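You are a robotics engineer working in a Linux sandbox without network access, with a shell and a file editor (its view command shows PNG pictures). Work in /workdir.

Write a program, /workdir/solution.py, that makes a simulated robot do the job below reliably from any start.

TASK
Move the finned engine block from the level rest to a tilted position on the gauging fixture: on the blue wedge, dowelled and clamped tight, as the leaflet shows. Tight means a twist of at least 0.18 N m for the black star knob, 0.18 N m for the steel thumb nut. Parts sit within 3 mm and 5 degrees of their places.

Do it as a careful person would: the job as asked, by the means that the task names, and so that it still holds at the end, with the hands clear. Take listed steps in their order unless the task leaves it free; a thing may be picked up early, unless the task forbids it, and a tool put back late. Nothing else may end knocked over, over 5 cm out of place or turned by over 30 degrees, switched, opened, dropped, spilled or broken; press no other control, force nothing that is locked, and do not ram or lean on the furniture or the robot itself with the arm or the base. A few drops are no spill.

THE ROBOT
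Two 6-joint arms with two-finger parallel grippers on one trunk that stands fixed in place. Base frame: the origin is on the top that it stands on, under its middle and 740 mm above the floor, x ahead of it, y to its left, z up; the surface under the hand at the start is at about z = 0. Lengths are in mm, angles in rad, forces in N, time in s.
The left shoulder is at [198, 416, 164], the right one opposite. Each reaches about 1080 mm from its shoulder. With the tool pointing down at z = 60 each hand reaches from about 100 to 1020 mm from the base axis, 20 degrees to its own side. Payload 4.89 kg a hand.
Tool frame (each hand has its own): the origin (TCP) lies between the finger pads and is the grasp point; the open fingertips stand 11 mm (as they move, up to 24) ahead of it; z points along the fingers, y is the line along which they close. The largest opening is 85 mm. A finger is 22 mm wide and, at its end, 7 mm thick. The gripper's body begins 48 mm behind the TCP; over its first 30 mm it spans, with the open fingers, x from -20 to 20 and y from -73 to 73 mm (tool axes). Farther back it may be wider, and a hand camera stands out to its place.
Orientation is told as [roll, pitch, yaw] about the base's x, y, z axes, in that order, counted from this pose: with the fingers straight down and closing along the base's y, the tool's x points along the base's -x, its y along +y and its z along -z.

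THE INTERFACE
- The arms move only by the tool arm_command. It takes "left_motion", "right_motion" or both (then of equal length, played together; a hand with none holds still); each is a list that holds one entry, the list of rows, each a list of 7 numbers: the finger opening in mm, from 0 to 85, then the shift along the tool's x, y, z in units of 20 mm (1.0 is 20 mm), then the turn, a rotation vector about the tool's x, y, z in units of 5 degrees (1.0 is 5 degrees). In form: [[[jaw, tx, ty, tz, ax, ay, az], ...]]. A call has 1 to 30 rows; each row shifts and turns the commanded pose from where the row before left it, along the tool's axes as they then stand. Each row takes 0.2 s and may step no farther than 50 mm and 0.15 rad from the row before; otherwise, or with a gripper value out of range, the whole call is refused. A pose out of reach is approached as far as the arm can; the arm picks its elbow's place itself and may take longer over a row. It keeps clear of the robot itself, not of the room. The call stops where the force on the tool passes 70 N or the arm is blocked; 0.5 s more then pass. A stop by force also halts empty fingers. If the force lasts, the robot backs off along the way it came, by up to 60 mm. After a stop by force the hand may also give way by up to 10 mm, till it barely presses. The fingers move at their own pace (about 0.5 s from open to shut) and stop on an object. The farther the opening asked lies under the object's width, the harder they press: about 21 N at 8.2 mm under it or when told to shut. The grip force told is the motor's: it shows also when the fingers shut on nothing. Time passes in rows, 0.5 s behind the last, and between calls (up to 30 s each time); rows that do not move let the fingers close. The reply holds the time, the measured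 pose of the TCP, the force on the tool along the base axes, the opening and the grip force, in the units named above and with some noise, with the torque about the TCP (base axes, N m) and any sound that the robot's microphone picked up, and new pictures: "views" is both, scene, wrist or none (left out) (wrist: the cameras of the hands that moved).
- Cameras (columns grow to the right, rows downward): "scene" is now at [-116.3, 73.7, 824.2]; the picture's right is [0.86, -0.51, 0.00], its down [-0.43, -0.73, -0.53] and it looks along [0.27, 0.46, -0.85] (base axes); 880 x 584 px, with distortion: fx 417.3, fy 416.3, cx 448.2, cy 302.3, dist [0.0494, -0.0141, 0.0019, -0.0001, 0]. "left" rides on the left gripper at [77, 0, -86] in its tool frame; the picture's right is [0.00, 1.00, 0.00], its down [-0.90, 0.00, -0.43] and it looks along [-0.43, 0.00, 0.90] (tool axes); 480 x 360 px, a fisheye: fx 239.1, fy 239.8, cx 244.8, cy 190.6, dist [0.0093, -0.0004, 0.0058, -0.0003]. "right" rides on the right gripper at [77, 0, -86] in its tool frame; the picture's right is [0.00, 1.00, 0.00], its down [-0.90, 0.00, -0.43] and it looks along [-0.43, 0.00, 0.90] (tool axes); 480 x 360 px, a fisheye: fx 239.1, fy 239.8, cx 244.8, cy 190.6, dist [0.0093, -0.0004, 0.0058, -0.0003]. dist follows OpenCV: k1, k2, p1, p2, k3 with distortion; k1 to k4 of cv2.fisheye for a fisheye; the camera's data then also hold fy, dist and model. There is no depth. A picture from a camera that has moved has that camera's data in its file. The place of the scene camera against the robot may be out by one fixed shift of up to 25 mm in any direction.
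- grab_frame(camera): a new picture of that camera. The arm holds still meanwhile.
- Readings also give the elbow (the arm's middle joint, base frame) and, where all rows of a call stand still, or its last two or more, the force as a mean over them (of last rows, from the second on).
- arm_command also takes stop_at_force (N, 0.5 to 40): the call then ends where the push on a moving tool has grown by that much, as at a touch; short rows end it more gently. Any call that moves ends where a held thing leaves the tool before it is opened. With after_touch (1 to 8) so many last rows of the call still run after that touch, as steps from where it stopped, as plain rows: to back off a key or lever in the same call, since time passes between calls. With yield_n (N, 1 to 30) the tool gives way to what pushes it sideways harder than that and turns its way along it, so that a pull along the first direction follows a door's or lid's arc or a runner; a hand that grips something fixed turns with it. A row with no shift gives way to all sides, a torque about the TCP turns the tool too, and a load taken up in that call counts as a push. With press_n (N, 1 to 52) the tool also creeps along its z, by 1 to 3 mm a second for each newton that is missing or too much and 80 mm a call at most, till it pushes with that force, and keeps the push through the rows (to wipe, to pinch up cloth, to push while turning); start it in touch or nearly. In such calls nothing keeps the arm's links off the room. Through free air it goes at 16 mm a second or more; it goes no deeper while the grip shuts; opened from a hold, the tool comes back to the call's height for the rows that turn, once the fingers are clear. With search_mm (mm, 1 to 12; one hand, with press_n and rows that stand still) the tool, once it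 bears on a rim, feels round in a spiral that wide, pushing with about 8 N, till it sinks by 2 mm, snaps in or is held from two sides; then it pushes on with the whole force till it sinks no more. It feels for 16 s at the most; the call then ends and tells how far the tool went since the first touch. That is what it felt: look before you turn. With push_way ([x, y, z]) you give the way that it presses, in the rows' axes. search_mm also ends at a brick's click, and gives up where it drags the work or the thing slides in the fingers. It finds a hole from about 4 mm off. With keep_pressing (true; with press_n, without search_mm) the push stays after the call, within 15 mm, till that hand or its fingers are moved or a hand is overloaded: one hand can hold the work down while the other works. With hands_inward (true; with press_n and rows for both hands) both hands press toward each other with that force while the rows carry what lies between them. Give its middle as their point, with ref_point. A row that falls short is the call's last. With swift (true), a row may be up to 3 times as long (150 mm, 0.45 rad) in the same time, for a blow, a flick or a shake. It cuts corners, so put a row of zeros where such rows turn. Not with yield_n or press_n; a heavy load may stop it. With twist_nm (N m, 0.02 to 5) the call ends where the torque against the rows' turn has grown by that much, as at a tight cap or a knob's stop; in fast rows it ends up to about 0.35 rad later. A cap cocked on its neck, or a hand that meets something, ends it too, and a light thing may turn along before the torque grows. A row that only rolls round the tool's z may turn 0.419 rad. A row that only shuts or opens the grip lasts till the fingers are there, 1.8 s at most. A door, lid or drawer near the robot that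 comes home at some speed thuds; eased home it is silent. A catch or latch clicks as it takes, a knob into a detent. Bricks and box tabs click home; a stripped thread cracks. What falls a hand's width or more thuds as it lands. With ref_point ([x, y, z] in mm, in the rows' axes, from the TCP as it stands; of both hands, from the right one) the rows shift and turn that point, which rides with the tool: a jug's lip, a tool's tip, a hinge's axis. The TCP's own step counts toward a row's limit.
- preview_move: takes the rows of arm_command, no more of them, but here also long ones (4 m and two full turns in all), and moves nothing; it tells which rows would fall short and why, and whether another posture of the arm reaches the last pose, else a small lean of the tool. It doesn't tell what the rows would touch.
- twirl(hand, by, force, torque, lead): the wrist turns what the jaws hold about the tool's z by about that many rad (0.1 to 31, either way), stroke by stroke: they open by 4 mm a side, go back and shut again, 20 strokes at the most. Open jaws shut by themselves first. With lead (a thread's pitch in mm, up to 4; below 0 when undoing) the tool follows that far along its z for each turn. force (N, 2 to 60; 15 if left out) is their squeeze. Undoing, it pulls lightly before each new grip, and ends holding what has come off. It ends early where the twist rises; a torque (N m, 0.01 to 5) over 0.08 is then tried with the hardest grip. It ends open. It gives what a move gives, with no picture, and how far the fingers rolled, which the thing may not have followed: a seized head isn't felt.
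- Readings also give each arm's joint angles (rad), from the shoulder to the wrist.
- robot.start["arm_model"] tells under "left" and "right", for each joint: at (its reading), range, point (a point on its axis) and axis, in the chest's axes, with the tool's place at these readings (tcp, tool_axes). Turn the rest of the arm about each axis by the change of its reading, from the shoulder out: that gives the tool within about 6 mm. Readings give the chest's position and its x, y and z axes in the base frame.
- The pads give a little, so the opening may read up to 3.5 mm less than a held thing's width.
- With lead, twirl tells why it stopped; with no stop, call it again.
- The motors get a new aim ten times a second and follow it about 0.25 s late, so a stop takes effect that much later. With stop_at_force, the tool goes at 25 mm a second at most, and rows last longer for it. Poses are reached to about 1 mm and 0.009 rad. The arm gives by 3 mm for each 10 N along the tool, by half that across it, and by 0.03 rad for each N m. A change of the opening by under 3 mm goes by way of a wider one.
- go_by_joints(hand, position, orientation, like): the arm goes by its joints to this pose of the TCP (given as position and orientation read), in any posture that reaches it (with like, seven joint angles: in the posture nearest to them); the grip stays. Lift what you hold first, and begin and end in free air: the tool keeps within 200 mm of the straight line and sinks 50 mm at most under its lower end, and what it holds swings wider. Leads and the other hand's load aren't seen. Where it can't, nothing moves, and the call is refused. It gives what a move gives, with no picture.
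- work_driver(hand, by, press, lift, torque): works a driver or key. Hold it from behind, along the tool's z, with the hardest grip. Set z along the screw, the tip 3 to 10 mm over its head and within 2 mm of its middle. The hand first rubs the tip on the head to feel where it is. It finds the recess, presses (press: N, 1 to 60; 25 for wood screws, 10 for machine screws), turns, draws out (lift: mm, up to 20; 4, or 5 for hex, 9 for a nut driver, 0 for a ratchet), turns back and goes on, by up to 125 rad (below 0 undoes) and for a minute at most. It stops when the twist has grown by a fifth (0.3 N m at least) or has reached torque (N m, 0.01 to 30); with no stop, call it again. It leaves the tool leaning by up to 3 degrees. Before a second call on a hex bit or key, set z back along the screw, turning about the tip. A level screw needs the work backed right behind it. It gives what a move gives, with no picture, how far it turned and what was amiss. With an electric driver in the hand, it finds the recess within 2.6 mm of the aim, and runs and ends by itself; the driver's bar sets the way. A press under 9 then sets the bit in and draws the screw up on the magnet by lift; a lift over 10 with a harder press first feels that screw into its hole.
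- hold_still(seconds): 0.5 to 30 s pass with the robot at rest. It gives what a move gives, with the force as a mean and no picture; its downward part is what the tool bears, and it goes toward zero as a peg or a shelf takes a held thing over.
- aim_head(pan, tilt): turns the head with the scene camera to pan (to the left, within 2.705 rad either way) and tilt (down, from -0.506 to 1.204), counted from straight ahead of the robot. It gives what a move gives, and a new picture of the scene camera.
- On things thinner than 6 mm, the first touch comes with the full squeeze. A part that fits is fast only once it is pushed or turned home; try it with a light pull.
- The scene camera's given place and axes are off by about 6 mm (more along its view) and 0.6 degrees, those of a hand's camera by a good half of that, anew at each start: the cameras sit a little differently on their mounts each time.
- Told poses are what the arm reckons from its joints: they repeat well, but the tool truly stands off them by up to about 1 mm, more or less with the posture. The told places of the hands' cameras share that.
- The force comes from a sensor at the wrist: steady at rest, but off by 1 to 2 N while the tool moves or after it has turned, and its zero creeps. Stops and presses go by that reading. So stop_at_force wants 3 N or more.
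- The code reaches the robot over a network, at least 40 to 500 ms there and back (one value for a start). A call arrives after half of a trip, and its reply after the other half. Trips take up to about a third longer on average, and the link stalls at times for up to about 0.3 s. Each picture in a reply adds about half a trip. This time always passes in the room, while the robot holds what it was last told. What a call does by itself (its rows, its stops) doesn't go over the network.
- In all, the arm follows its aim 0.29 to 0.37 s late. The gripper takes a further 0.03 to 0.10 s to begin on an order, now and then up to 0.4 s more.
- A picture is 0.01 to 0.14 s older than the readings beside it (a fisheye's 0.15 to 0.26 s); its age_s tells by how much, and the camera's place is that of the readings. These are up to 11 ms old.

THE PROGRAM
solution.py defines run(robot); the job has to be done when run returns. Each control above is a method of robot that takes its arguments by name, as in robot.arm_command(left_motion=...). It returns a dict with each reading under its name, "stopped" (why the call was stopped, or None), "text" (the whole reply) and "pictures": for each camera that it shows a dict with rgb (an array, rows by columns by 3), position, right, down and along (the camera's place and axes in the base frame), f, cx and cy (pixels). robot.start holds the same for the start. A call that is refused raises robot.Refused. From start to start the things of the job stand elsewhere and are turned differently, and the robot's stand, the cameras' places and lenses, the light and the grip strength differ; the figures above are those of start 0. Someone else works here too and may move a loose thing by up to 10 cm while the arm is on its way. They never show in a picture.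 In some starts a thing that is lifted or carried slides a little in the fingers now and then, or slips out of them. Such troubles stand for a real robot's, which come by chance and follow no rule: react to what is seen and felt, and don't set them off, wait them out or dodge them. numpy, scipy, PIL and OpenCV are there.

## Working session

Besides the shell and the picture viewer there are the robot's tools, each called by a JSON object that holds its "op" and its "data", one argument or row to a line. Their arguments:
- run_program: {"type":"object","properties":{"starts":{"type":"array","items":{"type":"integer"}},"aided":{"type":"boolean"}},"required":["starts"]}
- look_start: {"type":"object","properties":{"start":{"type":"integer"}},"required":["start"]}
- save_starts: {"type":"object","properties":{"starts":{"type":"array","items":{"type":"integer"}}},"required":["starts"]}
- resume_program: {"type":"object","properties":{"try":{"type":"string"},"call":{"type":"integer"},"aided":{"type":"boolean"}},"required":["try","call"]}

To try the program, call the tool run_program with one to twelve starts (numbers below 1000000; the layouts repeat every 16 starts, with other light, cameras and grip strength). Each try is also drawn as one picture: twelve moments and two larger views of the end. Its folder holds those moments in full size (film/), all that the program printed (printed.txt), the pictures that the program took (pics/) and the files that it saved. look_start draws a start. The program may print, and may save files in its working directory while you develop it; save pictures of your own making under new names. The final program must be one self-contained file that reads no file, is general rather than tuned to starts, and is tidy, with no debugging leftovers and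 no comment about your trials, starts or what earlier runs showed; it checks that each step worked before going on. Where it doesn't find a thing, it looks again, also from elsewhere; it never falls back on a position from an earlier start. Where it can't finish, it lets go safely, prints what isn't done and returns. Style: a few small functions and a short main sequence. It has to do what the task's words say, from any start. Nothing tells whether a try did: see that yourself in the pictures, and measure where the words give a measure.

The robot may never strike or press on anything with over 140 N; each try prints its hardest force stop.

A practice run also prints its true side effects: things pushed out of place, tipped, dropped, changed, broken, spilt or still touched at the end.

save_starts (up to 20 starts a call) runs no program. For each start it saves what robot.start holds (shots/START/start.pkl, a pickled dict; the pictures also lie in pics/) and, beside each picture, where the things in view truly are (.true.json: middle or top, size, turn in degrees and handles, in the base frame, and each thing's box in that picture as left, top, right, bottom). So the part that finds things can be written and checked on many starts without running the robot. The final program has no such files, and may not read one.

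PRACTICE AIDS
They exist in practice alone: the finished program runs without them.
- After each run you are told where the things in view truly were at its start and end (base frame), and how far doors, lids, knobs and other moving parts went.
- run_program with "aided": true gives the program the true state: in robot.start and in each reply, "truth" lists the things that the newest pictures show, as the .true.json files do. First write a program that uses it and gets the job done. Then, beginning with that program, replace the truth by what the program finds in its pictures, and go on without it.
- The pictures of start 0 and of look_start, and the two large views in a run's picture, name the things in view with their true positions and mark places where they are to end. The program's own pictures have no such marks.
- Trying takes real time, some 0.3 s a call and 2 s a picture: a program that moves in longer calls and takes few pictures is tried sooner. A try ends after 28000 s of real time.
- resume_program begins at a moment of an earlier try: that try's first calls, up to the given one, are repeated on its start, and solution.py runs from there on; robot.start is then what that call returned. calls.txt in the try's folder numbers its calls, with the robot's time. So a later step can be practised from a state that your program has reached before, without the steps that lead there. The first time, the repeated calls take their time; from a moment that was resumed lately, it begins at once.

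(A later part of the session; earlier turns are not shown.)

```bash
cd /workdir && ls && cat build.sh && wc -l src/*.py && cat src/a_shapes.py src/b_arm.py
```

```text
__pycache__
build.sh
crops.py
exp
geo.py
lib.py
mont.py
off.py
pics
runs
shots
solution.py
src
start0
summ.py
vis.py
#!/bin/bash
# build.sh            -> development build (logs, overlays)
# build.sh final      -> clean build;   build.sh extra.py -> development build + extra
cd /workdir
if [ "$1" = final ]; then cat src/*.py | grep -v '  #D$' > solution.py; else cat src/*.py exp/debug.py "$@" > solution.py; fi
python3 -m py_compile solution.py; wc -l solution.py
  237 src/a_shapes.py
  257 src/b_arm.py
  151 src/c_fit.py
  127 src/d_parts.py
  208 src/e_find.py
  223 src/f_bench.py
  403 src/g_skills.py
   99 src/h_main.py
 1705 total
"""Set the finned engine block up on the blue wedge of the gauging fixture.

Lengths are in mm and angles in degrees, but for joint angles (rad). Poses are 4 x 4 matrices.
"""
from contextlib import suppress
from copy import copy
from dataclasses import dataclass, field
from itertools import product

import cv2
import numpy as np
from numpy.linalg import inv, norm
from scipy.ndimage import distance_transform_edt, map_coordinates
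from scipy.spatial.transform import Rotation

# ---------------------------------------------------------------- poses

EYE = np.eye(4)
DOWN = np.diag([-1.0, 1.0, -1.0, 1.0])
UP = np.array([0.0, 0.0, 1.0])


class Trouble(Exception):
    """A step did not work."""


def frame(x=0, y=0, z=0, rx=0, ry=0, rz=0):
    """The pose with this shift and this rotation vector."""
    pose = np.eye(4)
    pose[:3, :3] = Rotation.from_rotvec([rx, ry, rz], degrees=True).as_matrix()
    pose[:3, 3] = x, y, z
    return pose


def numbers(pose):
    """The shift and rotation vector of a pose."""
    return np.r_[pose[:3, 3], Rotation.from_matrix(pose[:3, :3]).as_rotvec(degrees=True)]


def put(pose, points):
    return points @ pose[..., :3, :3].swapaxes(-1, -2) + pose[..., None, :3, 3]


def unit(vectors):
    return vectors / (norm(vectors, axis=-1, keepdims=True) + 1e-12)


def angle(a, b):
    return np.degrees(np.arccos(np.clip(unit(a) @ unit(b), -1, 1)))


def shifted(pose, shift):
    return frame(*shift) @ pose


def line(start, end, mm=20, degrees=6):
    """Evenly spaced poses from just after start up to end."""
    step = numbers(inv(start) @ end)
    count = int(max(norm(step[:3]) / mm, norm(step[3:]) / degrees)) + 1
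    return np.array([start @ frame(*step * k / count) for k in range(1, count + 1)])


# ---------------------------------------------------------------- shapes

def ring(radius, z, x=0, y=0, corners=20):
    turn = np.linspace(0, 2 * np.pi, corners, endpoint=False)
    radius = radius * 2 / (1 + np.cos(np.pi / corners))
    return np.c_[x + radius * np.cos(turn), y + radius * np.sin(turn), np.full(corners, z)]


def oblong(x0, x1, half, z, y=0):
    return np.array([[x0, y - half, z], [x1, y - half, z], [x1, y + half, z], [x0, y + half, z]], float)


class Shape:
    """Convex solids, and points on the edges that a camera sees of them."""

    def __init__(self):
        self.solids, self.corners = [], []
        self.edges = np.zeros((0, 14))

    def edge(self, a, b, normal, other, sharp):
        """Each row: a point, its tangent, the two faces' normals, whether it shows off the outline, and its weight."""
        count = max(1, round(norm(b - a) / 3))
        points = a + (b - a) * (np.arange(count)[:, None] + 0.5) / count
        rest = np.tile(np.r_[unit(b - a), normal, other, sharp, norm(b - a) / count / 3], (count, 1))
        self.edges = np.vstack([self.edges, np.c_[points, rest]])

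    def mark(self, outline, at=EYE, facing=1):
        """A hole's rim or a label's border on a face that looks along z."""
        outline, normal = put(at, outline), facing * at[:3, 2]
        for a, b in zip(outline, np.roll(outline, -1, 0)):
            self.edge(a, b, normal, normal, True)

    def solid(self, low, high, at=EYE, rims="ss", sides=True):
        """The solid between two anticlockwise outlines; each rim is sharp (s), rounded (r) or unseen (-)."""
        low, high = put(at, low), put(at, high)
        walls = unit(np.cross(np.roll(low, -1, 0) - low, high - low))
        lids = [sign * unit(np.cross(o[1] - o[0], o[2] - o[1])) for sign, o in ((-1, low), (1, high))]
        normals = np.vstack([walls, *lids])
        self.solids.append(np.c_[normals, -(normals * np.vstack([low, low[0], high[0]])).sum(1)])
        self.corners.append(np.vstack([low, high]))
        for i, wall in enumerate(walls):
            for outline, lid, rim in zip((low, high), lids, rims):
                if rim != "-":
                    self.edge(outline[i], outline[(i + 1) % len(low)], wall, lid, rim == "s")
            if sides:
                self.edge(low[i], high[i], wall, walls[i - 1], wall @ walls[i - 1] < 0.7)

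    def box(self, x0, x1, half, z0, z1, **how):
        self.solid(oblong(x0, x1, half, z0), oblong(x0, x1, half, z1), **how)

    def drum(self, radius, z0, z1, x=0, y=0, **how):
        self.solid(ring(radius, z0, x, y), ring(radius, z1, x, y), **how)

    def pin(self, radius, z0, z1, tip_radius, z2, x=0, at=EYE):
        self.drum(radius, z0, z1, x, at=at, rims="sr")
        self.solid(ring(radius, z1, x), ring(tip_radius, z2, x), at, rims="-s")

    def middle(self):
        corners = np.vstack(self.corners)
        return (corners.min(0) + corners.max(0)) / 2

    def balls(self, pose):
        points = put(pose, self.edges[::4, :3])
        return np.c_[points, np.ones(len(points))]

    def distance(self, points, within):
        """How far points are from the solids at least, told only up to `within`."""
        result = np.full(len(points), float(within))
        for planes, corners in zip(self.solids, self.corners):
            outside = norm(points - np.clip(points, corners.min(0), corners.max(0)), axis=1)
            near = outside < result
            gap = (points[near] @ planes[:, :3].T + planes[:, 3]).max(1)
            result[near] = np.minimum(result[near], np.maximum(gap, outside[near]))
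        return result


PLATE_TOP, PAD_TOP, STUD_X, STUD_TOP = 16, 24, 160, 37
FACE = frame(70, 0, 44, ry=20)
DOWEL_X, LONG_STUD, BLOCK_TOP = 39, 99.5, 78


def fixture_shape():
    """The origin is on the table under the TILT pin; x runs toward the stud."""
    shape = Shape()
    shape.box(-180, 220, 60, 0, PLATE_TOP - 1.5, rims="-r")
    shape.box(-178.5, 218.5, 58.5, 0, PLATE_TOP, rims="--", sides=False)
    shape.box(-155, -55, 28, PLATE_TOP, PAD_TOP)
    shape.pin(6, PLATE_TOP, 29.5, 3, 36)
    shape.pin(4, PLATE_TOP, STUD_TOP - 1, 3, STUD_TOP, STUD_X)
    for x in (-66, -144):
        shape.pin(6, PAD_TOP, 31.5, 3, 38, x)
    for x in (-166, 206):
        for y in (-46, 46):
            shape.mark(ring(8, PLATE_TOP + 1, x, y))
            shape.drum(6, PLATE_TOP, PLATE_TOP + 6, x, y, rims="--", sides=False)
    shape.mark(oblong(44.3, 95, 6.3, PLATE_TOP, -45.8))
    shape.mark(oblong(-127.7, -80.7, 6.3, PLATE_TOP, -45.8))
    return shape


def wedge_shape(face):
    """The origin is at the foot of the large hole; x runs toward the small one."""
    shape = Shape()
    shape.box(-12.5, 176, 28, 0, 8)
    shape.box(-54, 54, 28, -14, 0, at=face, rims="rs")
    shape.solid(oblong(16, 107, 28, 8), put(face, oblong(-53, 53, 28, -14)), rims="--", sides=False)
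    shape.pin(4, 0, LONG_STUD - 1, 3, LONG_STUD, at=face)
    shape.mark(ring(6.4, 8))
    shape.mark(ring(4.5, 8, STUD_X))
    for x in (-DOWEL_X, DOWEL_X):
        shape.mark(ring(6.3, 0, x), face)
    return shape


def block_shape():
    shape = Shape()
    quarter = np.radians(np.linspace(0, 90, 5))
    corner = np.c_[17.2 + 10.6 * np.cos(quarter), 17.2 + 10.6 * np.sin(quarter), 0 * quarter]
    fin = np.vstack([put(frame(rz=turn), corner) for turn in range(0, 360, 90)])
    shape.box(-50, 50, 28, 0, 10)
    shape.box(-27.5, 27.5, 24.5, 10, 36)
    shape.solid(fin + 39 * UP, fin + BLOCK_TOP * UP, rims="-s")
    shape.mark(ring(19.4, BLOCK_TOP))
    shape.mark(ring(19.4, 0), facing=-1)
    for side in (-1, 1):
        shape.mark(ring(6.4, 10, side * DOWEL_X))
        shape.mark(ring(6.4, 0, side * DOWEL_X), facing=-1)
        shape.mark(ring(7.6, 27), frame(z=23.5, rx=90 * side))
        for y in (-20.6, 20.6):
            shape.mark(ring(2.4, BLOCK_TOP, side * 20.6, y, 10))
    return shape


def collar_shape(boss, shoulder, radius, height, hole):
    """A bored round on a boss, as the thumb nut and the clamp disc are."""
    shape = Shape()
    shape.drum(boss, 0, shoulder, rims="s-")
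    shape.drum(radius, shoulder, height)
    shape.mark(ring(hole, height))
    shape.mark(ring(hole, 0), facing=-1)
    return shape


def knob_shape():
    shape = Shape()
    star = ring(1, 0, corners=24) * np.tile([16.6, 18, 20.1, 18], 6)[:, None]
    shape.drum(9.5, 0, 12, rims="s-")
    shape.solid(0.93 * star + 12 * UP, star + 22.2 * UP, rims="sr")
    shape.solid(star + 22.2 * UP, 0.88 * star + 25.4 * UP, rims="-s")
    shape.mark(ring(4, 0), facing=-1)
    return shape


def dowel_shape(radius=5.65, tip=4.5, x=0, y=0):
    shape = Shape()
    shape.drum(radius, 3, 33, x, y, rims="rr")
    shape.solid(ring(radius, 33, x, y), ring(tip, 36, x, y), rims="-s")
    shape.solid(ring(tip, 0, x, y), ring(radius, 3, x, y), rims="s-")
    return shape


def holder_shape():
    shape = Shape()
    shape.box(-45, 45, 17, 0, 16)
    for x in (-23, 23):
        shape.mark(ring(6.4, 16, x))
    return shape


def leaflet_shape():
    shape = Shape()
    shape.solid(oblong(-96, 96, 210, 0), oblong(43, 47, 210, 265))
    return shape


# ---------------------------------------------------------------- the arm's geometry

SHOULDER = np.array([60.0, 420.0, 164.0])
UPPER_ARM, FOREARM, WRIST_SIDE, WRIST_AHEAD, WRIST_TO_TCP = 425.0, 392.2, 133.8, 100.0, 242.1
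JOINT_LOW = np.array([-2.6, -0.85, 0.38, 0.0, 0.35, -2.95])
JOINT_HIGH = np.array([2.0, 1.5, 2.74, 4.0, 2.8, 2.95])
FOLDED = np.array([-0.55, 1.3, 0.75, np.pi / 2])
PARKED = np.r_[1, FOLDED, 0]
MIRROR = np.diag([1.0, -1.0, 1.0, 1.0])
HEAD_POLE = (np.array([[-60.0, 0, 0]]), np.array([[-60.0, 0, 900]]), 52)
HAND_HULL = np.array([[0, y, -7, 28] for y in (-42, 0, 42)] + [[0, y, -50, 24] for y in (-66, -22, 22, 66)]
                     + [[74, 0, -107, 36], [37, 0, -107, 36], [-35, 0, -97, 30], [0, 0, -91, 65], [0, 0, -142, 65]], float)


def dot(a, b):
    return (a * b).sum(-1, keepdims=True)


def arm_plane(swing):
    """The level unit vectors along the arm and toward the side that its links are set off to."""
    ahead = np.concatenate([np.cos(swing), -np.sin(swing), 0 * swing], -1)
    return ahead, np.cross(ahead, UP)


def joints_for(tcp):
    """The left arm's six joint angles for an array of poses; nan where out of reach."""
    x, z = tcp[..., :3, 0], tcp[..., :3, 2]
    wrist = tcp[..., :3, 3] - WRIST_TO_TCP * z - SHOULDER
    with np.errstate(invalid="ignore"):
        offset = np.arcsin(WRIST_SIDE / norm(wrist[..., :2], axis=-1, keepdims=True))
        swing = -np.arctan2(wrist[..., 1:2], wrist[..., :1]) - offset
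        ahead, side = arm_plane(swing)
        pitch = np.arctan2(-dot(z, ahead), -z[..., 2:])
        link = np.cos(pitch) * ahead - np.sin(pitch) * UP
        out, high = dot(wrist - WRIST_AHEAD * link, ahead), dot(wrist - WRIST_AHEAD * link, UP)
        elbow = np.arccos((out ** 2 + high ** 2 - UPPER_ARM ** 2 - FOREARM ** 2) / (2 * UPPER_ARM * FOREARM))
        lift = np.arctan2(out, high) - np.arctan2(FOREARM * np.sin(elbow), UPPER_ARM + FOREARM * np.cos(elbow))
        roll = np.arctan2(dot(np.cross(link, x), z), -dot(link, x))
        return np.concatenate([swing, lift, elbow, lift + elbow - pitch, np.arccos(dot(z, side)), roll], -1)


def skeleton(joints):
    """The TCP poses for an array of joint angles, with the sideways axis, the elbow and the first wrist joint."""
    swing, lift, bend, tip, tilt, roll = np.split(joints, 6, -1)
    ahead, side = arm_plane(swing)
    elbow = SHOULDER + UPPER_ARM * (np.sin(lift) * ahead + np.cos(lift) * UP)
    wrist = elbow + FOREARM * (np.sin(lift + bend) * ahead + np.cos(lift + bend) * UP)
    link = np.cos(lift + bend - tip) * ahead - np.sin(lift + bend - tip) * UP
    z = np.sin(tilt) * np.cross(link, side) + np.cos(tilt) * side
    x = np.sin(roll) * np.cross(z, link) - np.cos(roll) * link
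    tcp = np.tile(EYE, (len(joints), 1, 1))
    place = wrist + WRIST_SIDE * side + WRIST_AHEAD * link + WRIST_TO_TCP * z
    tcp[:, :3] = np.stack([x, np.cross(z, x), z, place], -1)
    return tcp, side, elbow, wrist


def fingertip(opening):
    """How far the fingertips stand ahead of the TCP."""
    return np.sqrt(57.15 ** 2 - (opening / 2 - 4.9) ** 2) - 32.5


def hand_balls(opening):
    """Balls (x, y, z, radius) that fill the gripper and its camera."""
    tip, half = fingertip(opening), opening / 2
    finger = [[x, half + 3.5, tip - back, 3.6] for x in (-7.8, 0, 7.8) for back in (3.3, 10, 17, 24, 31)]
    finger += [[x, half + 8, tip - back, 5] for x in (-5, 5) for back in (10, 19, 28)]
    for x in (-9, 9):
        finger += [[x, half + 10, tip - 44, 11], [x, half + 22, tip - 45, 9], [x, half + 23, tip - 57, 12],
                   [x, half / 2 + 41, tip / 2 - 60, 12], [x, half / 3 + 51, -65, 9], [0, 30, -75, 22]]
    body = [[0, 0, -68, 20], [0, 0, -105, 40], [0, 0, -140, 42], [0, 0, -190, 45], [0, 0, -242, 58],
            [80, 0, -96, 24], [50, 0, -112, 18], [-38, 0, -96, 15]]
    box = [[-48, y, z, 6] for y in (-11, 0, 11) for z in (-84, -93, -102, -111)]
    return np.vstack([finger, np.array(finger) * [1, -1, 1, 1], body, box])


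def carried(tcp, balls):
    """Balls given in the tool's frame, at each of an array of poses."""
    return np.dstack([put(tcp, balls[:, :3]), np.tile(balls[:, 3], (len(tcp), 1))])


def strung(start, end, radius, count):
    """Balls along a link, at each of an array of poses."""
    centres = np.linspace(start, end, count, axis=1)
    return np.dstack([centres, np.full(centres.shape[:2], radius)])


def links(joints):
    """The arm's links as (start, end, radius), from its foot to its hand, for an array of joint angles."""
    tcp, side, elbow, wrist = skeleton(joints)
    shoulder, hand = SHOULDER + 0 * side, put(tcp, np.array([[0, 0, -WRIST_TO_TCP], [20, 0, -50]]))
    return [(shoulder * [1, 1, 0], shoulder + 17 * UP, 75), (shoulder, shoulder + 158 * side, 60),
            (shoulder + 138 * side, elbow + 138 * side, 52), (elbow, wrist, 50),
            (wrist, wrist + WRIST_SIDE * side, 58), (hand[:, 0], hand[:, 1], 85)]


SWINGS = np.linspace(JOINT_HIGH[0], JOINT_LOW[0], 116)
HOUSING = strung(*links(np.outer(SWINGS, np.eye(6)[0]))[1], 9)


def link_gap(balls, obstacles):
    """The least distance of the balls from the links, at each pose."""
    gaps = []
    for start, end, radius in obstacles:
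        along, away = (end - start)[:, None], balls[..., :3] - start[:, None]
        nearest = along * np.clip(dot(away, along) / dot(along, along), 0, 1)
        gaps.append((norm(away - nearest, axis=-1) - balls[..., 3] - radius).min(1))
    return np.min(gaps, 0)


def gaps_at(points, things):
    """How far each point is from the nearest of the things, told up to 100."""
    gaps = [shape.distance(put(inv(pose), points), 100) for shape, pose in things]
    return np.min([np.full(len(points), 100.0), *gaps], 0)


def room_gap(balls, things):
    """The least distance of the balls from the things, at each pose, told up to 25."""
    gaps = gaps_at(balls[..., :3].reshape(-1, 3), things).reshape(balls.shape[:2]) - balls[..., 3]
    return gaps.min(1, initial=25)


def joint_path(stations):
    """Poses, half a row apart, along straight lines in joint space through the stations."""
    path = []
    for start, end in zip(stations, stations[1:]):
        coarse = skeleton(np.linspace(start, end, 9))[0]
        steps = np.array([numbers(inv(a) @ b) for a, b in zip(coarse, coarse[1:])])
        count = int(8 * max(norm(steps[:, :3], axis=1).max() / 35, norm(steps[:, 3:], axis=1).max() / 7.5)) + 1
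        path.append(skeleton(np.linspace(start, end, 2 * count + 1)[1:])[0])
    return np.concatenate(path)


def detours(start, goal):
    """Lists of joint angles to go by way of, from the most direct to the most roundabout."""
    yield []
    raised = [[frame(z=max(0, height - end[2, 3])) @ end for end in (start, goal)] for height in (80, 130, 180, 240, 320)]
    for ends in raised:
        aways = [(end[:3, 3] - SHOULDER) * [1, 1, 0] for end in ends]
        outward = [shifted(end, unit(away) * np.clip(450 - norm(away), 0, 90)) for end, away in zip(ends, aways)]
        high, far = joints_for(np.array(ends)), joints_for(np.array(outward))
        yield from (high, far, [high[0], *far, high[1]])
    for high in joints_for(np.array(raised)):
        yield [high[0], *(np.r_[end[0], FOLDED, end[5]] for end in high), high[1]]


# ---------------------------------------------------------------- moving

class Hand:
    """One of the robot's arms, with its latest readings. The right one is reckoned as the left one's mirror image."""

    def __init__(self, robot, side):
        self.robot, self.side, self.jaw, self.other = robot, side, 85.0, None
        self.flip = EYE if side == "left" else MIRROR
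        self.read(robot.start)

    def read(self, reply):
        self.reply, self.stopped = reply, reply.get("stopped")
        self.tcp = frame(*reply[self.side + "_position"])
        self.tcp[:3, :3] = Rotation.from_euler("xyz", reply[self.side + "_orientation"]).as_matrix() @ DOWN[:3, :3]
        self.opening = reply[self.side + "_opening"]

    def joints(self):
        return np.delete(self.reply[self.side + "_joint angles"], 2)

    def mirrored(self, poses):
        return self.flip @ poses @ self.flip

    def balls(self):
        """Balls that fill the arm as it stands, from its foot to its forearm."""
        return np.vstack([strung(*link, 8)[0] for link in links(self.joints()[None])[:4]]) * np.diag(self.flip)

    def housing_gap(self, poses, things):
        """The room that the shoulder's housing has while the arm swings round to each of an array of poses."""
        gaps = np.minimum.accumulate(room_gap(HOUSING * np.diag(self.flip), things))
        return np.interp(-joints_for(self.mirrored(poses))[:, 0], -SWINGS, gaps)

    def leeway(self, poses, opening, things, load=None):
        """The room to spare at each of an array of poses; negative where a pose can't be taken."""
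        joints = joints_for(self.mirrored(poses))
        good = ((joints > JOINT_LOW) & (joints < JOINT_HIGH)).all(1)
        result = np.full(len(poses), -99.0)
        if not good.any():
            return result
        own, tcp, flip = links(joints[good]), poses[good], np.diag(self.flip)
        hand, hull = carried(tcp, hand_balls(opening)), carried(tcp, HAND_HULL)
        if load is not None:
            hand, hull = (np.hstack([balls, carried(tcp, load)]) for balls in (hand, hull))
        arm = np.hstack([strung(*link, count) for link, count in zip(own[2:5], (8, 7, 3))]) * flip
        other = [(a * [1, -1, 1], b * [1, -1, 1], radius) for a, b, radius in links(self.other.joints()[None])]
        result[good] = np.min([link_gap(np.hstack([hull * flip, strung(*own[4][:2], 66, 3)[:, :2]]), own[:3]) - 10,
                               link_gap(np.hstack([hull, arm]) * flip, [*other, HEAD_POLE]) - 10,
                               room_gap(hand, things), room_gap(arm, things) - 4, 5 * self.housing_gap(tcp, things) - 10,
                               np.where((hand[..., 2] - hand[..., 3]).min(1) > 0.9, 25, -1)], 0)
        return result

    def route(self, goal, opening, things, load=None):
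        """A way to the pose that keeps well clear, else one no tighter than its ends; None if there is none."""
        ends, ways = np.array([self.tcp, goal]), []
        given = np.maximum(self.leeway(ends, opening, things, load) - 2, (-30, -6))
        first, last = joints_for(self.mirrored(ends))
        for detour in detours(*self.mirrored(ends)):
            stations = np.array([first, *detour, last])
            if np.isfinite(stations).all():
                path = self.mirrored(joint_path(stations))
                room = self.leeway(path, opening, things, load)
                wanted = (given + 0.15 * norm(path[:, None, :3, 3] - ends[:, :3, 3], axis=2)).min(1).clip(max=15)
                if (room > wanted).all():
                    return path[1::2]
                if (room > wanted.clip(max=max(given.min(), -6))).all():
                    ways.append(((wanted - room).max(), path[1::2]))
        return min(ways, key=lambda way: way[0])[1] if ways else None

    def play(self, poses, jaws=None, start=None, **options):
        """Go through the poses, one row each; tells whether nothing stopped the hand."""
        steps = [numbers(inv(a) @ b) for a, b in zip([self.tcp if start is None else start, *poses], poses)]
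        rows = [[float(jaw), *(step[:3] / 20).tolist(), *(step[3:] / 5).tolist()]
                for jaw, step in zip(jaws or [self.jaw] * len(steps), steps)]
        for first in range(0, len(rows), 30):
            try:
                self.read(self.robot.arm_command(**{self.side + "_motion": [rows[first:first + 30]]}, **options))
            except self.robot.Refused as refusal:
                raise Trouble(f"a move was refused: {refusal}") from None
            if self.stopped:
                return False
        return True

    def slide(self, goal, mm=20, degrees=6, **options):
        return self.play(line(self.tcp, goal, mm, degrees), **options)

    def press(self, up, force, **options):
        """Push against `up` for a moment."""
        self.play([self.tcp] * 3, press_n=force, push_way=(-up @ self.tcp[:3, :3]).tolist(), **options)

    def twist(self, seat):
        """The torque (N m) that the tool meets about the seat's z."""
        lever = (self.tcp - seat)[:3, 3] / 1000
        return (self.reply[self.side + "_moment"] + np.cross(lever, self.reply[self.side + "_ft_force"])) @ seat[:3, 2]

    def holds(self):
        return self.jaw == 0 and self.opening > 3

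    def fold(self):
        """Fold the arm up from a free place; this also brings an elbow that hangs down to the top."""
        for _ in range(4):
            if abs(self.joints() - PARKED).max() < 0.1:
                return
            self.play(self.mirrored(joint_path([self.joints(), PARKED]))[1::2])
        raise Trouble(f"the {self.side} arm does not fold up")

    def set_jaw(self, opening):
        self.jaw = float(np.clip(opening, 0, 85))
        self.play([self.tcp])

    def snap(self):
        return self.robot.grab_frame(camera=self.side)["pictures"][self.side]
```

```bash
cd /workdir && cat src/c_fit.py src/d_parts.py
```

```text
# ---------------------------------------------------------------- measuring in pictures

class View:
    """A picture of the hand camera. `mount` is the camera's pose on the tool: first as told, later as measured."""

    mount = None

    def __init__(self, picture, tcp, opening, arms):
        self.picture, self.tcp = picture, tcp
        self.opening = opening  #D
        told = frame(*picture["position"])
        told[:3, :3] = Rotation.from_matrix(np.transpose([picture[k] for k in ("right", "down", "along")])).as_matrix()
        self.told_mount = inv(tcp) @ told
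        if View.mount is None:
            View.mount = self.told_mount
        self.image = np.log(cv2.GaussianBlur(picture["rgb"].astype(np.float32), (0, 0), 0.6) + 25)
        slope = (cv2.Sobel(self.image, -1, 1, 0) + 1j * cv2.Sobel(self.image, -1, 0, 1)) / 8
        grain = (slope ** 2).sum(2) / ((abs(slope) ** 2).sum(2) + 0.05 ** 2)
        self.grain = cv2.GaussianBlur(grain.real, (0, 0), 1) + 1j * cv2.GaussianBlur(grain.imag, (0, 0), 1)
        self.tint = cv2.blur(self.image[..., ::2] - self.image[..., 1:2], (3, 3))
        self.free = np.zeros(self.image.shape[:2], np.uint8)
        cv2.circle(self.free, (round(picture["cx"]), round(picture["cy"])), 262, 1, -1)
        for piece in finger_pieces(opening):
            cv2.fillConvexPoly(self.free, cv2.convexHull(self.project(put(tcp, piece)).round().astype(np.int32)), 0)
        for *centre, radius in arms:
            ray = np.array(centre) - told[:3, 3]
            if angle(ray, told[:3, 2]) < 75 and norm(ray) > 1.2 * radius:
                pixel = self.project(np.array([centre]))[0].round().astype(int)
                cv2.circle(self.free, pixel, int(1.1 * picture["f"] * np.arcsin(radius / norm(ray))), 0, -1)
        self.free = cv2.erode(self.free, np.ones((5, 5), np.uint8), borderValue=0)

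    def camera(self):
        return self.tcp @ self.mount

    def project(self, points, nudge=EYE):
        x, y, z = put(inv(self.camera() @ nudge).astype(points.dtype), points).T
        radius, lens = np.hypot(x, y) + 1e-6, self.picture
        slant = np.minimum(np.arctan2(radius, z), 1.5)
        scale = slant * np.polyval(np.float32([*lens["dist"][::-1], 1]), slant ** 2) / radius
        return np.c_[lens["f"] * scale * x + lens["cx"], lens["fy"] * scale * y + lens["cy"]]

    def outline(self, shape, pose, others=()):
        """The shape's edge points that are in view, their pixels, the edges' normals there, and their weights."""
        eye = self.camera()[:3, 3]
        rays = put(inv(pose), eye[None]) - shape.edges[:, :3]
        one, two = (dot(rays, shape.edges[:, k:k + 3])[:, 0] > 0 for k in (6, 9))
        edges = shape.edges[np.where(shape.edges[:, 12] > 0, one | two, one != two)]
        points = put(pose, edges[:, :3])
        pixels, onward = np.split(self.project(np.vstack([points, put(pose, edges[:, :3] + 0.05 * edges[:, 3:6])])), 2)
        seen = (sample(self.free, pixels) > 0) & ~hidden(points, eye, [(shape, pose), *others])
        return edges[seen, :3], pixels[seen], unit(onward - pixels)[seen, ::-1] * [1, -1], edges[seen, 13]

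    def without(self, things):
        """A copy in which the edges of these things are blotted out."""
        view = copy(self)
        view.free = self.free.copy()
        for thing in things:
            for pixel in self.outline(*thing)[1].round().astype(int):
                cv2.circle(view.free, pixel, 2, 0, -1)
        return view


def sample(image, pixels):
    """The picture's values at an array of (column, row)."""
    column, row = (np.clip(pixels[..., k] + 0.5, 0, image.shape[1 - k] - 1).astype(int) for k in (0, 1))
    return image[row, column]


def finger_pieces(opening):
    """Clouds of points whose hulls cover the fingers and the palm in the hand camera's picture."""
    tip, half = fingertip(opening), opening / 2
    pad = [(11, half, tip), (11, half + 8, tip), (11, half, tip - 38), (8, half + 15, tip - 22), (8, half + 15, tip - 38)]
    knuckle = [(20, half + 1, tip - 37), (20, half + 30, tip - 41), (20, 5, -62), (20, 22, -62)]
    link = [(14, half + 12, tip - 41), (14, half + 34, tip - 43), (14, half / 2 + 58, -58), (14, half / 2 + 50, -75), (14, 22, -70)]
    palm = [(22, -40, -55), (22, 40, -55), (22, 40, -90), (22, -40, -90)]
    return [np.vstack([np.array(piece) * [1, side, 1], np.array(piece) * [-1, side, 1]])
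            for piece in (pad, knuckle, link, palm) for side in (-1, 1)]


def hidden(points, eye, things):
    """Which points lie behind one of the things, seen from the eye."""
    result = np.zeros(len(points), bool)
    for shape, pose in things:
        local = put(inv(pose), np.vstack([points, eye]))
        for planes in shape.solids:
            side = local @ planes[:, :3].T + planes[:, 3] + 0.3
            near, far = side[:-1], side[-1]
            crossing = near / (near - far + 1e-9)
            enters = np.where(near > 0, np.where(far > 0, 2, crossing), 0).max(1)
            leaves = np.where((near <= 0) & (far > 0), crossing, 1).min(1)
            result |= enters < leaves
    return result


def centre(shape, pose):
    return put(pose, shape.middle()[None])[0]


def match_edges(view, shape, pose, others, reach):
    """The shape's edge points in view, the picture's edges next to them, their normals, strengths and weights."""
    points, pixels, normals, weights = view.outline(shape, pose, others)
    if not len(points):
        return points, pixels, normals, weights, weights
    tangents = normals[:, ::-1] * [-1, 1]
    offsets = np.arange(-reach - 1, reach + 1.01, 0.5)
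    across = pixels[:, None] + offsets[:, None] * normals[:, None]
    profile = sum(cv2.remap(view.image, np.float32(across + k * tangents[:, None]), None, cv2.INTER_CUBIC) for k in (-1, 0, 1))
    slope = norm(profile[:, 2:] - profile[:, :-2], axis=2) / 3
    before, middle, after = slope[:, :-2], slope[:, 1:-1], slope[:, 2:]
    peaks = middle * (middle >= before) * (middle >= after)
    best = np.arange(len(points)), (np.sqrt(peaks) * np.exp(-0.5 * (offsets[2:-2] / reach) ** 2)).argmax(1)
    bend = np.minimum(before[best] - 2 * middle[best] + after[best], -1e-6)
    shift = offsets[2:-2][best[1]] + np.clip(0.25 * (before[best] - after[best]) / bend, -0.5, 0.5)
    return points, pixels + shift[:, None] * normals, normals, weights * np.clip(peaks[best] / 0.07 - 0.25, 0, 1), weights


def fit(shape, pose, views, spread, others=(), pivot=None, reaches=(6, 4, 3, 2, 1.5), calibrate=False):
    """Fit a shape's edges to the pictures; returns the pose and the share of its edges that were found there.

    `spread` tells how far it may be out along and about the axes of `pivot` (the base's, at its middle). Blur may
    make it look a little wider or narrower than it is. With `calibrate`, the camera's mount is fitted too.
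    """
    middle = shape.middle()
    pivot = frame(*centre(shape, pose)) if pivot is None else pivot
    scale = np.r_[spread, 0.4, (6, 6, 6, 0.5, 0.5, 0.5) if calibrate else ()]
    guess = np.zeros(len(scale))

    def placed(guess):
        values = guess * scale
        return pivot @ frame(*values[:6]) @ inv(pivot) @ pose, values[6], frame(*values[7:])

    def misses(guess):
        moved, growth, nudge = placed(guess)
        return np.concatenate([
            dot(view.project(put(moved, points + growth * unit(points - middle) * [1, 1, 0]), nudge) - found, normals)[:, 0]
            for view, (points, found, normals, *_) in zip(views, matches)])

    for reach in reaches:
        matches = [match_edges(view, shape, placed(guess)[0], others, reach) for view in views]
        strength, miss = np.concatenate([match[3] for match in matches]), misses(guess)
        slopes = np.transpose([(misses(guess + 1e-3 * one) - miss) / 1e-3 for one in np.eye(len(guess))])
        step = 0 * guess
        for tolerance in np.geomspace(reach, reach / 4, 8):
            weight = strength / (1 + ((miss + slopes @ step) / tolerance) ** 2) ** 2
            step = -np.linalg.solve(slopes.T * weight @ slopes + np.eye(len(guess)), slopes.T * weight @ miss + guess)
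        guess = guess + step
        if calibrate:
            View.mount, guess[7:] = View.mount @ placed(guess)[2], 0
    return placed(guess)[0], strength @ (abs(misses(guess)) < 0.8) / max(sum(match[4].sum() for match in matches), 8 * len(views))


# ---------------------------------------------------------------- the parts and their grips

GREY, BRASS, BLUE, RED = range(4)
ROUND = [frame(rz=turn) for turn in range(0, 360, 15)]
HALF_TURN = [EYE, frame(rz=180)]
LEANS = (0, 10, -10, 20, -20, 30, -30, 40, -40, 50, -50)


@dataclass(eq=False)
class Kind:
    """A sort of thing.

    It covers a circle `core` wide however it lies. `rests` are its ways to lie on a level surface, upright first;
    `props` are other tilts at which it may lean on something, and `stages` the poses to leave it in, if not its rests.
    `turns` leave it the same and `spins` are the yaws at which it looks different. `width` lies between
    the fingers, `sink` is how far it slides onto its seat, and `thread` how far it is then screwed down,
    with the fingertips `finger_height` over the seat. `grips` lists (cost, tool pose) for each width.
    """
    name: str
    shape: Shape
    colour: int = GREY
    core: float = 40
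    rests: tuple = (EYE,)
    props: tuple = ()
    stages: tuple = ()
    turns: tuple = (EYE,)
    spins: tuple = (0,)
    width: float = 0
    sink: float = 0
    thread: float = 0
    finger_height: float = 0
    grips: dict = field(default_factory=dict)

    def looks(self, pose):
        """The shape that pictures show: a lying dowel mirrors the bench in its sides, and only its top gleams."""
        return dowel_shape(2.7, 1.2, *4.5 * pose[2, :2]) if self is DOWEL and abs(pose[2, 2]) < 0.5 else self.shape

    def doubt(self):
        """By how much a wrong pose may happen to fit a picture better than the right one."""
        return 0.06 if self.core > 20 else 0.18

    def settle(self, guesses, leaning, views, others):
        """The pose that best fits the pictures, and its share; one that keeps the height and slope of a guess is preferred."""
        views = [view.without(others[1:]) for view in views]
        guesses = [guess @ frame(rz=spin) for guess in guesses for spin in (self.spins if guess[2, 2] ** 2 > 0.8 and self.thread else [0])]
        results = [fit(self.looks(guess), guess, views, (4, 4, 0.5, 0.1, 0.1, 8), others) for guess in guesses]
        for start in [pose for pose, _ in results] + list(leaning):
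            pose, share = fit(self.looks(start), start, views, (4, 4, 4, 6, 6, 6), others)
            sunk = max(0, -put(pose, self.shape.edges[:, :3])[:, 2].min() - 1.5)
            results.append((pose, share - self.doubt() - 0.08 * sunk))
        return max(results, key=lambda one: one[1])

    def add_grips(self, axis, low, reach, leans=LEANS, cost=0, width=None):
        """Add grips that close along the y of `axis` and lean about it.

        The pads end `low` up its z and reach at most `reach` across it.
        """
        width = width or self.width
        for lean in leans:
            half = 11 * np.sqrt(2) * np.sin(np.radians(45 + abs(lean)))
            pad = axis @ frame(np.sign(lean) * max(0, half - reach), 0, low + half, ry=lean)
            tool = pad @ DOWN @ frame(z=11 - fingertip(width))
            self.grips.setdefault(width, []).append((cost + (lean / 18) ** 2 + (lean < 0), tool))


@dataclass(eq=False)
class Part:
    """A thing, with its last known pose in the base frame; `seat` is its place in its support's frame.

    `guesses` are the poses to try first in pictures. While it is in the fingers, `held` is its pose in the tool's frame.
    """
    kind: Kind
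    support: "Part" = None
    seat: np.ndarray = None
    pose: np.ndarray = None
    held: np.ndarray = None
    guesses: list = field(default_factory=list)
    fitted: bool = False
    tight: bool = False


def resting(shape, **turn):
    """The pose in which a shape, so turned, stands on the plane with its middle over the origin."""
    pose = frame(**turn) @ frame(*-shape.middle())
    return frame(z=-put(pose, np.vstack(shape.corners))[:, 2].min()) @ pose


def round_kind(name, shape, tilts, turns=ROUND, **facts):
    props = [tilt for tilt in range(25, max(tilts), 22) if abs(np.array(tilts) - tilt).min() > 10]
    return Kind(name, shape, rests=[resting(shape, ry=tilt) for tilt in tilts], props=props, turns=turns, **facts)


FIXTURE = Kind("fixture", fixture_shape())
LEAFLET = Kind("leaflet", leaflet_shape())
HOLDER = Kind("dowel holder", holder_shape(), core=20, spins=range(0, 180, 6))
RED_WEDGE = Kind("red wedge", wedge_shape(frame(70, 0, 36, ry=10)), RED, rests=(frame(-82),), spins=range(0, 360, 4))
WEDGE = Kind("blue wedge", wedge_shape(FACE), BLUE, rests=(frame(-82),), spins=range(0, 360, 4), width=8, sink=21)
NUT = round_kind("thumb nut", collar_shape(9, 5.6, 13.9, 18, 4.15), (0, 49, 90, 180),
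                 core=10, width=29, sink=13, thread=8, finger_height=4)
DISC = round_kind("clamp disc", collar_shape(18.5, 6.4, 24.6, 15, 4.35), (0, 90, 180),
                  colour=BRASS, core=10, width=49.5, sink=26.5)
KNOB = round_kind("star knob", knob_shape(), (0, 53.4, 90, 180), ROUND[::4],
                  core=16, spins=(0, 20, 40), width=38, sink=11.5, thread=8, finger_height=13)
DOWEL = round_kind("dowel", dowel_shape(), (0, 90), ROUND + [frame(z=36, rx=180) @ turn for turn in ROUND],
                   core=4, width=12, sink=12)
BLOCK = Kind("engine block", block_shape(), turns=HALF_TURN, spins=range(0, 180, 6), width=55.6, sink=LONG_STUD)
BLOCK.rests = [resting(BLOCK.shape, **turn) for turn in ({}, {"rx": 90}, {"ry": 108}, {"rx": 180})]
DISC.stages = [resting(DISC.shape, ry=tilt) for tilt in (0, 77, 180)]  # It would roll on its rim; a little short of that, it tips upright.
PLAINEST = [WEDGE, RED_WEDGE, DISC, BLOCK, HOLDER, NUT, KNOB, DOWEL]

for quarter in (90, -90):
    WEDGE.add_grips(FACE @ frame(rz=quarter), 51, 16, (20, -20, 30, -30))
for quarter in (0, 90):
    BLOCK.add_grips(frame(rz=quarter), 42, 16, LEANS + (60, -60, 70, -70, 90, -90, 110, -110, 125, -125))
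BLOCK.add_grips(frame(z=BLOCK_TOP, rx=180), 58, 16, LEANS + (60, -60), cost=9)
DOWEL.add_grips(EYE, 21, 16)
DOWEL.add_grips(EYE, 14, 3.5, (50, -50, 60, -60, 70, -70, 90, -90))
KNOB.add_grips(frame(rz=90), 11, 12)
for collar, low, reach, top in ((NUT, 5.5, 11, 18), (DISC, 7, 16, 15), (KNOB, 11, 12, 25.4)):
    collar.add_grips(EYE, low, reach, cost=3 * (collar is KNOB))
    collar.add_grips(EYE, low - 4, 11, (70, -70, 90, -90))
    collar.add_grips(frame(z=top, rx=180), 1, reach, cost=9)
for small, length in ((NUT, 18), (KNOB, 25.4), (DOWEL, 36)):
    for aside, low in product((0, -6, 6), (-3.5, -1)):
        small.add_grips(frame(z=length / 2, ry=-90) @ frame(0, aside, rz=-90), low, 16, [0], abs(aside) / 4 + low / 2, length)
```

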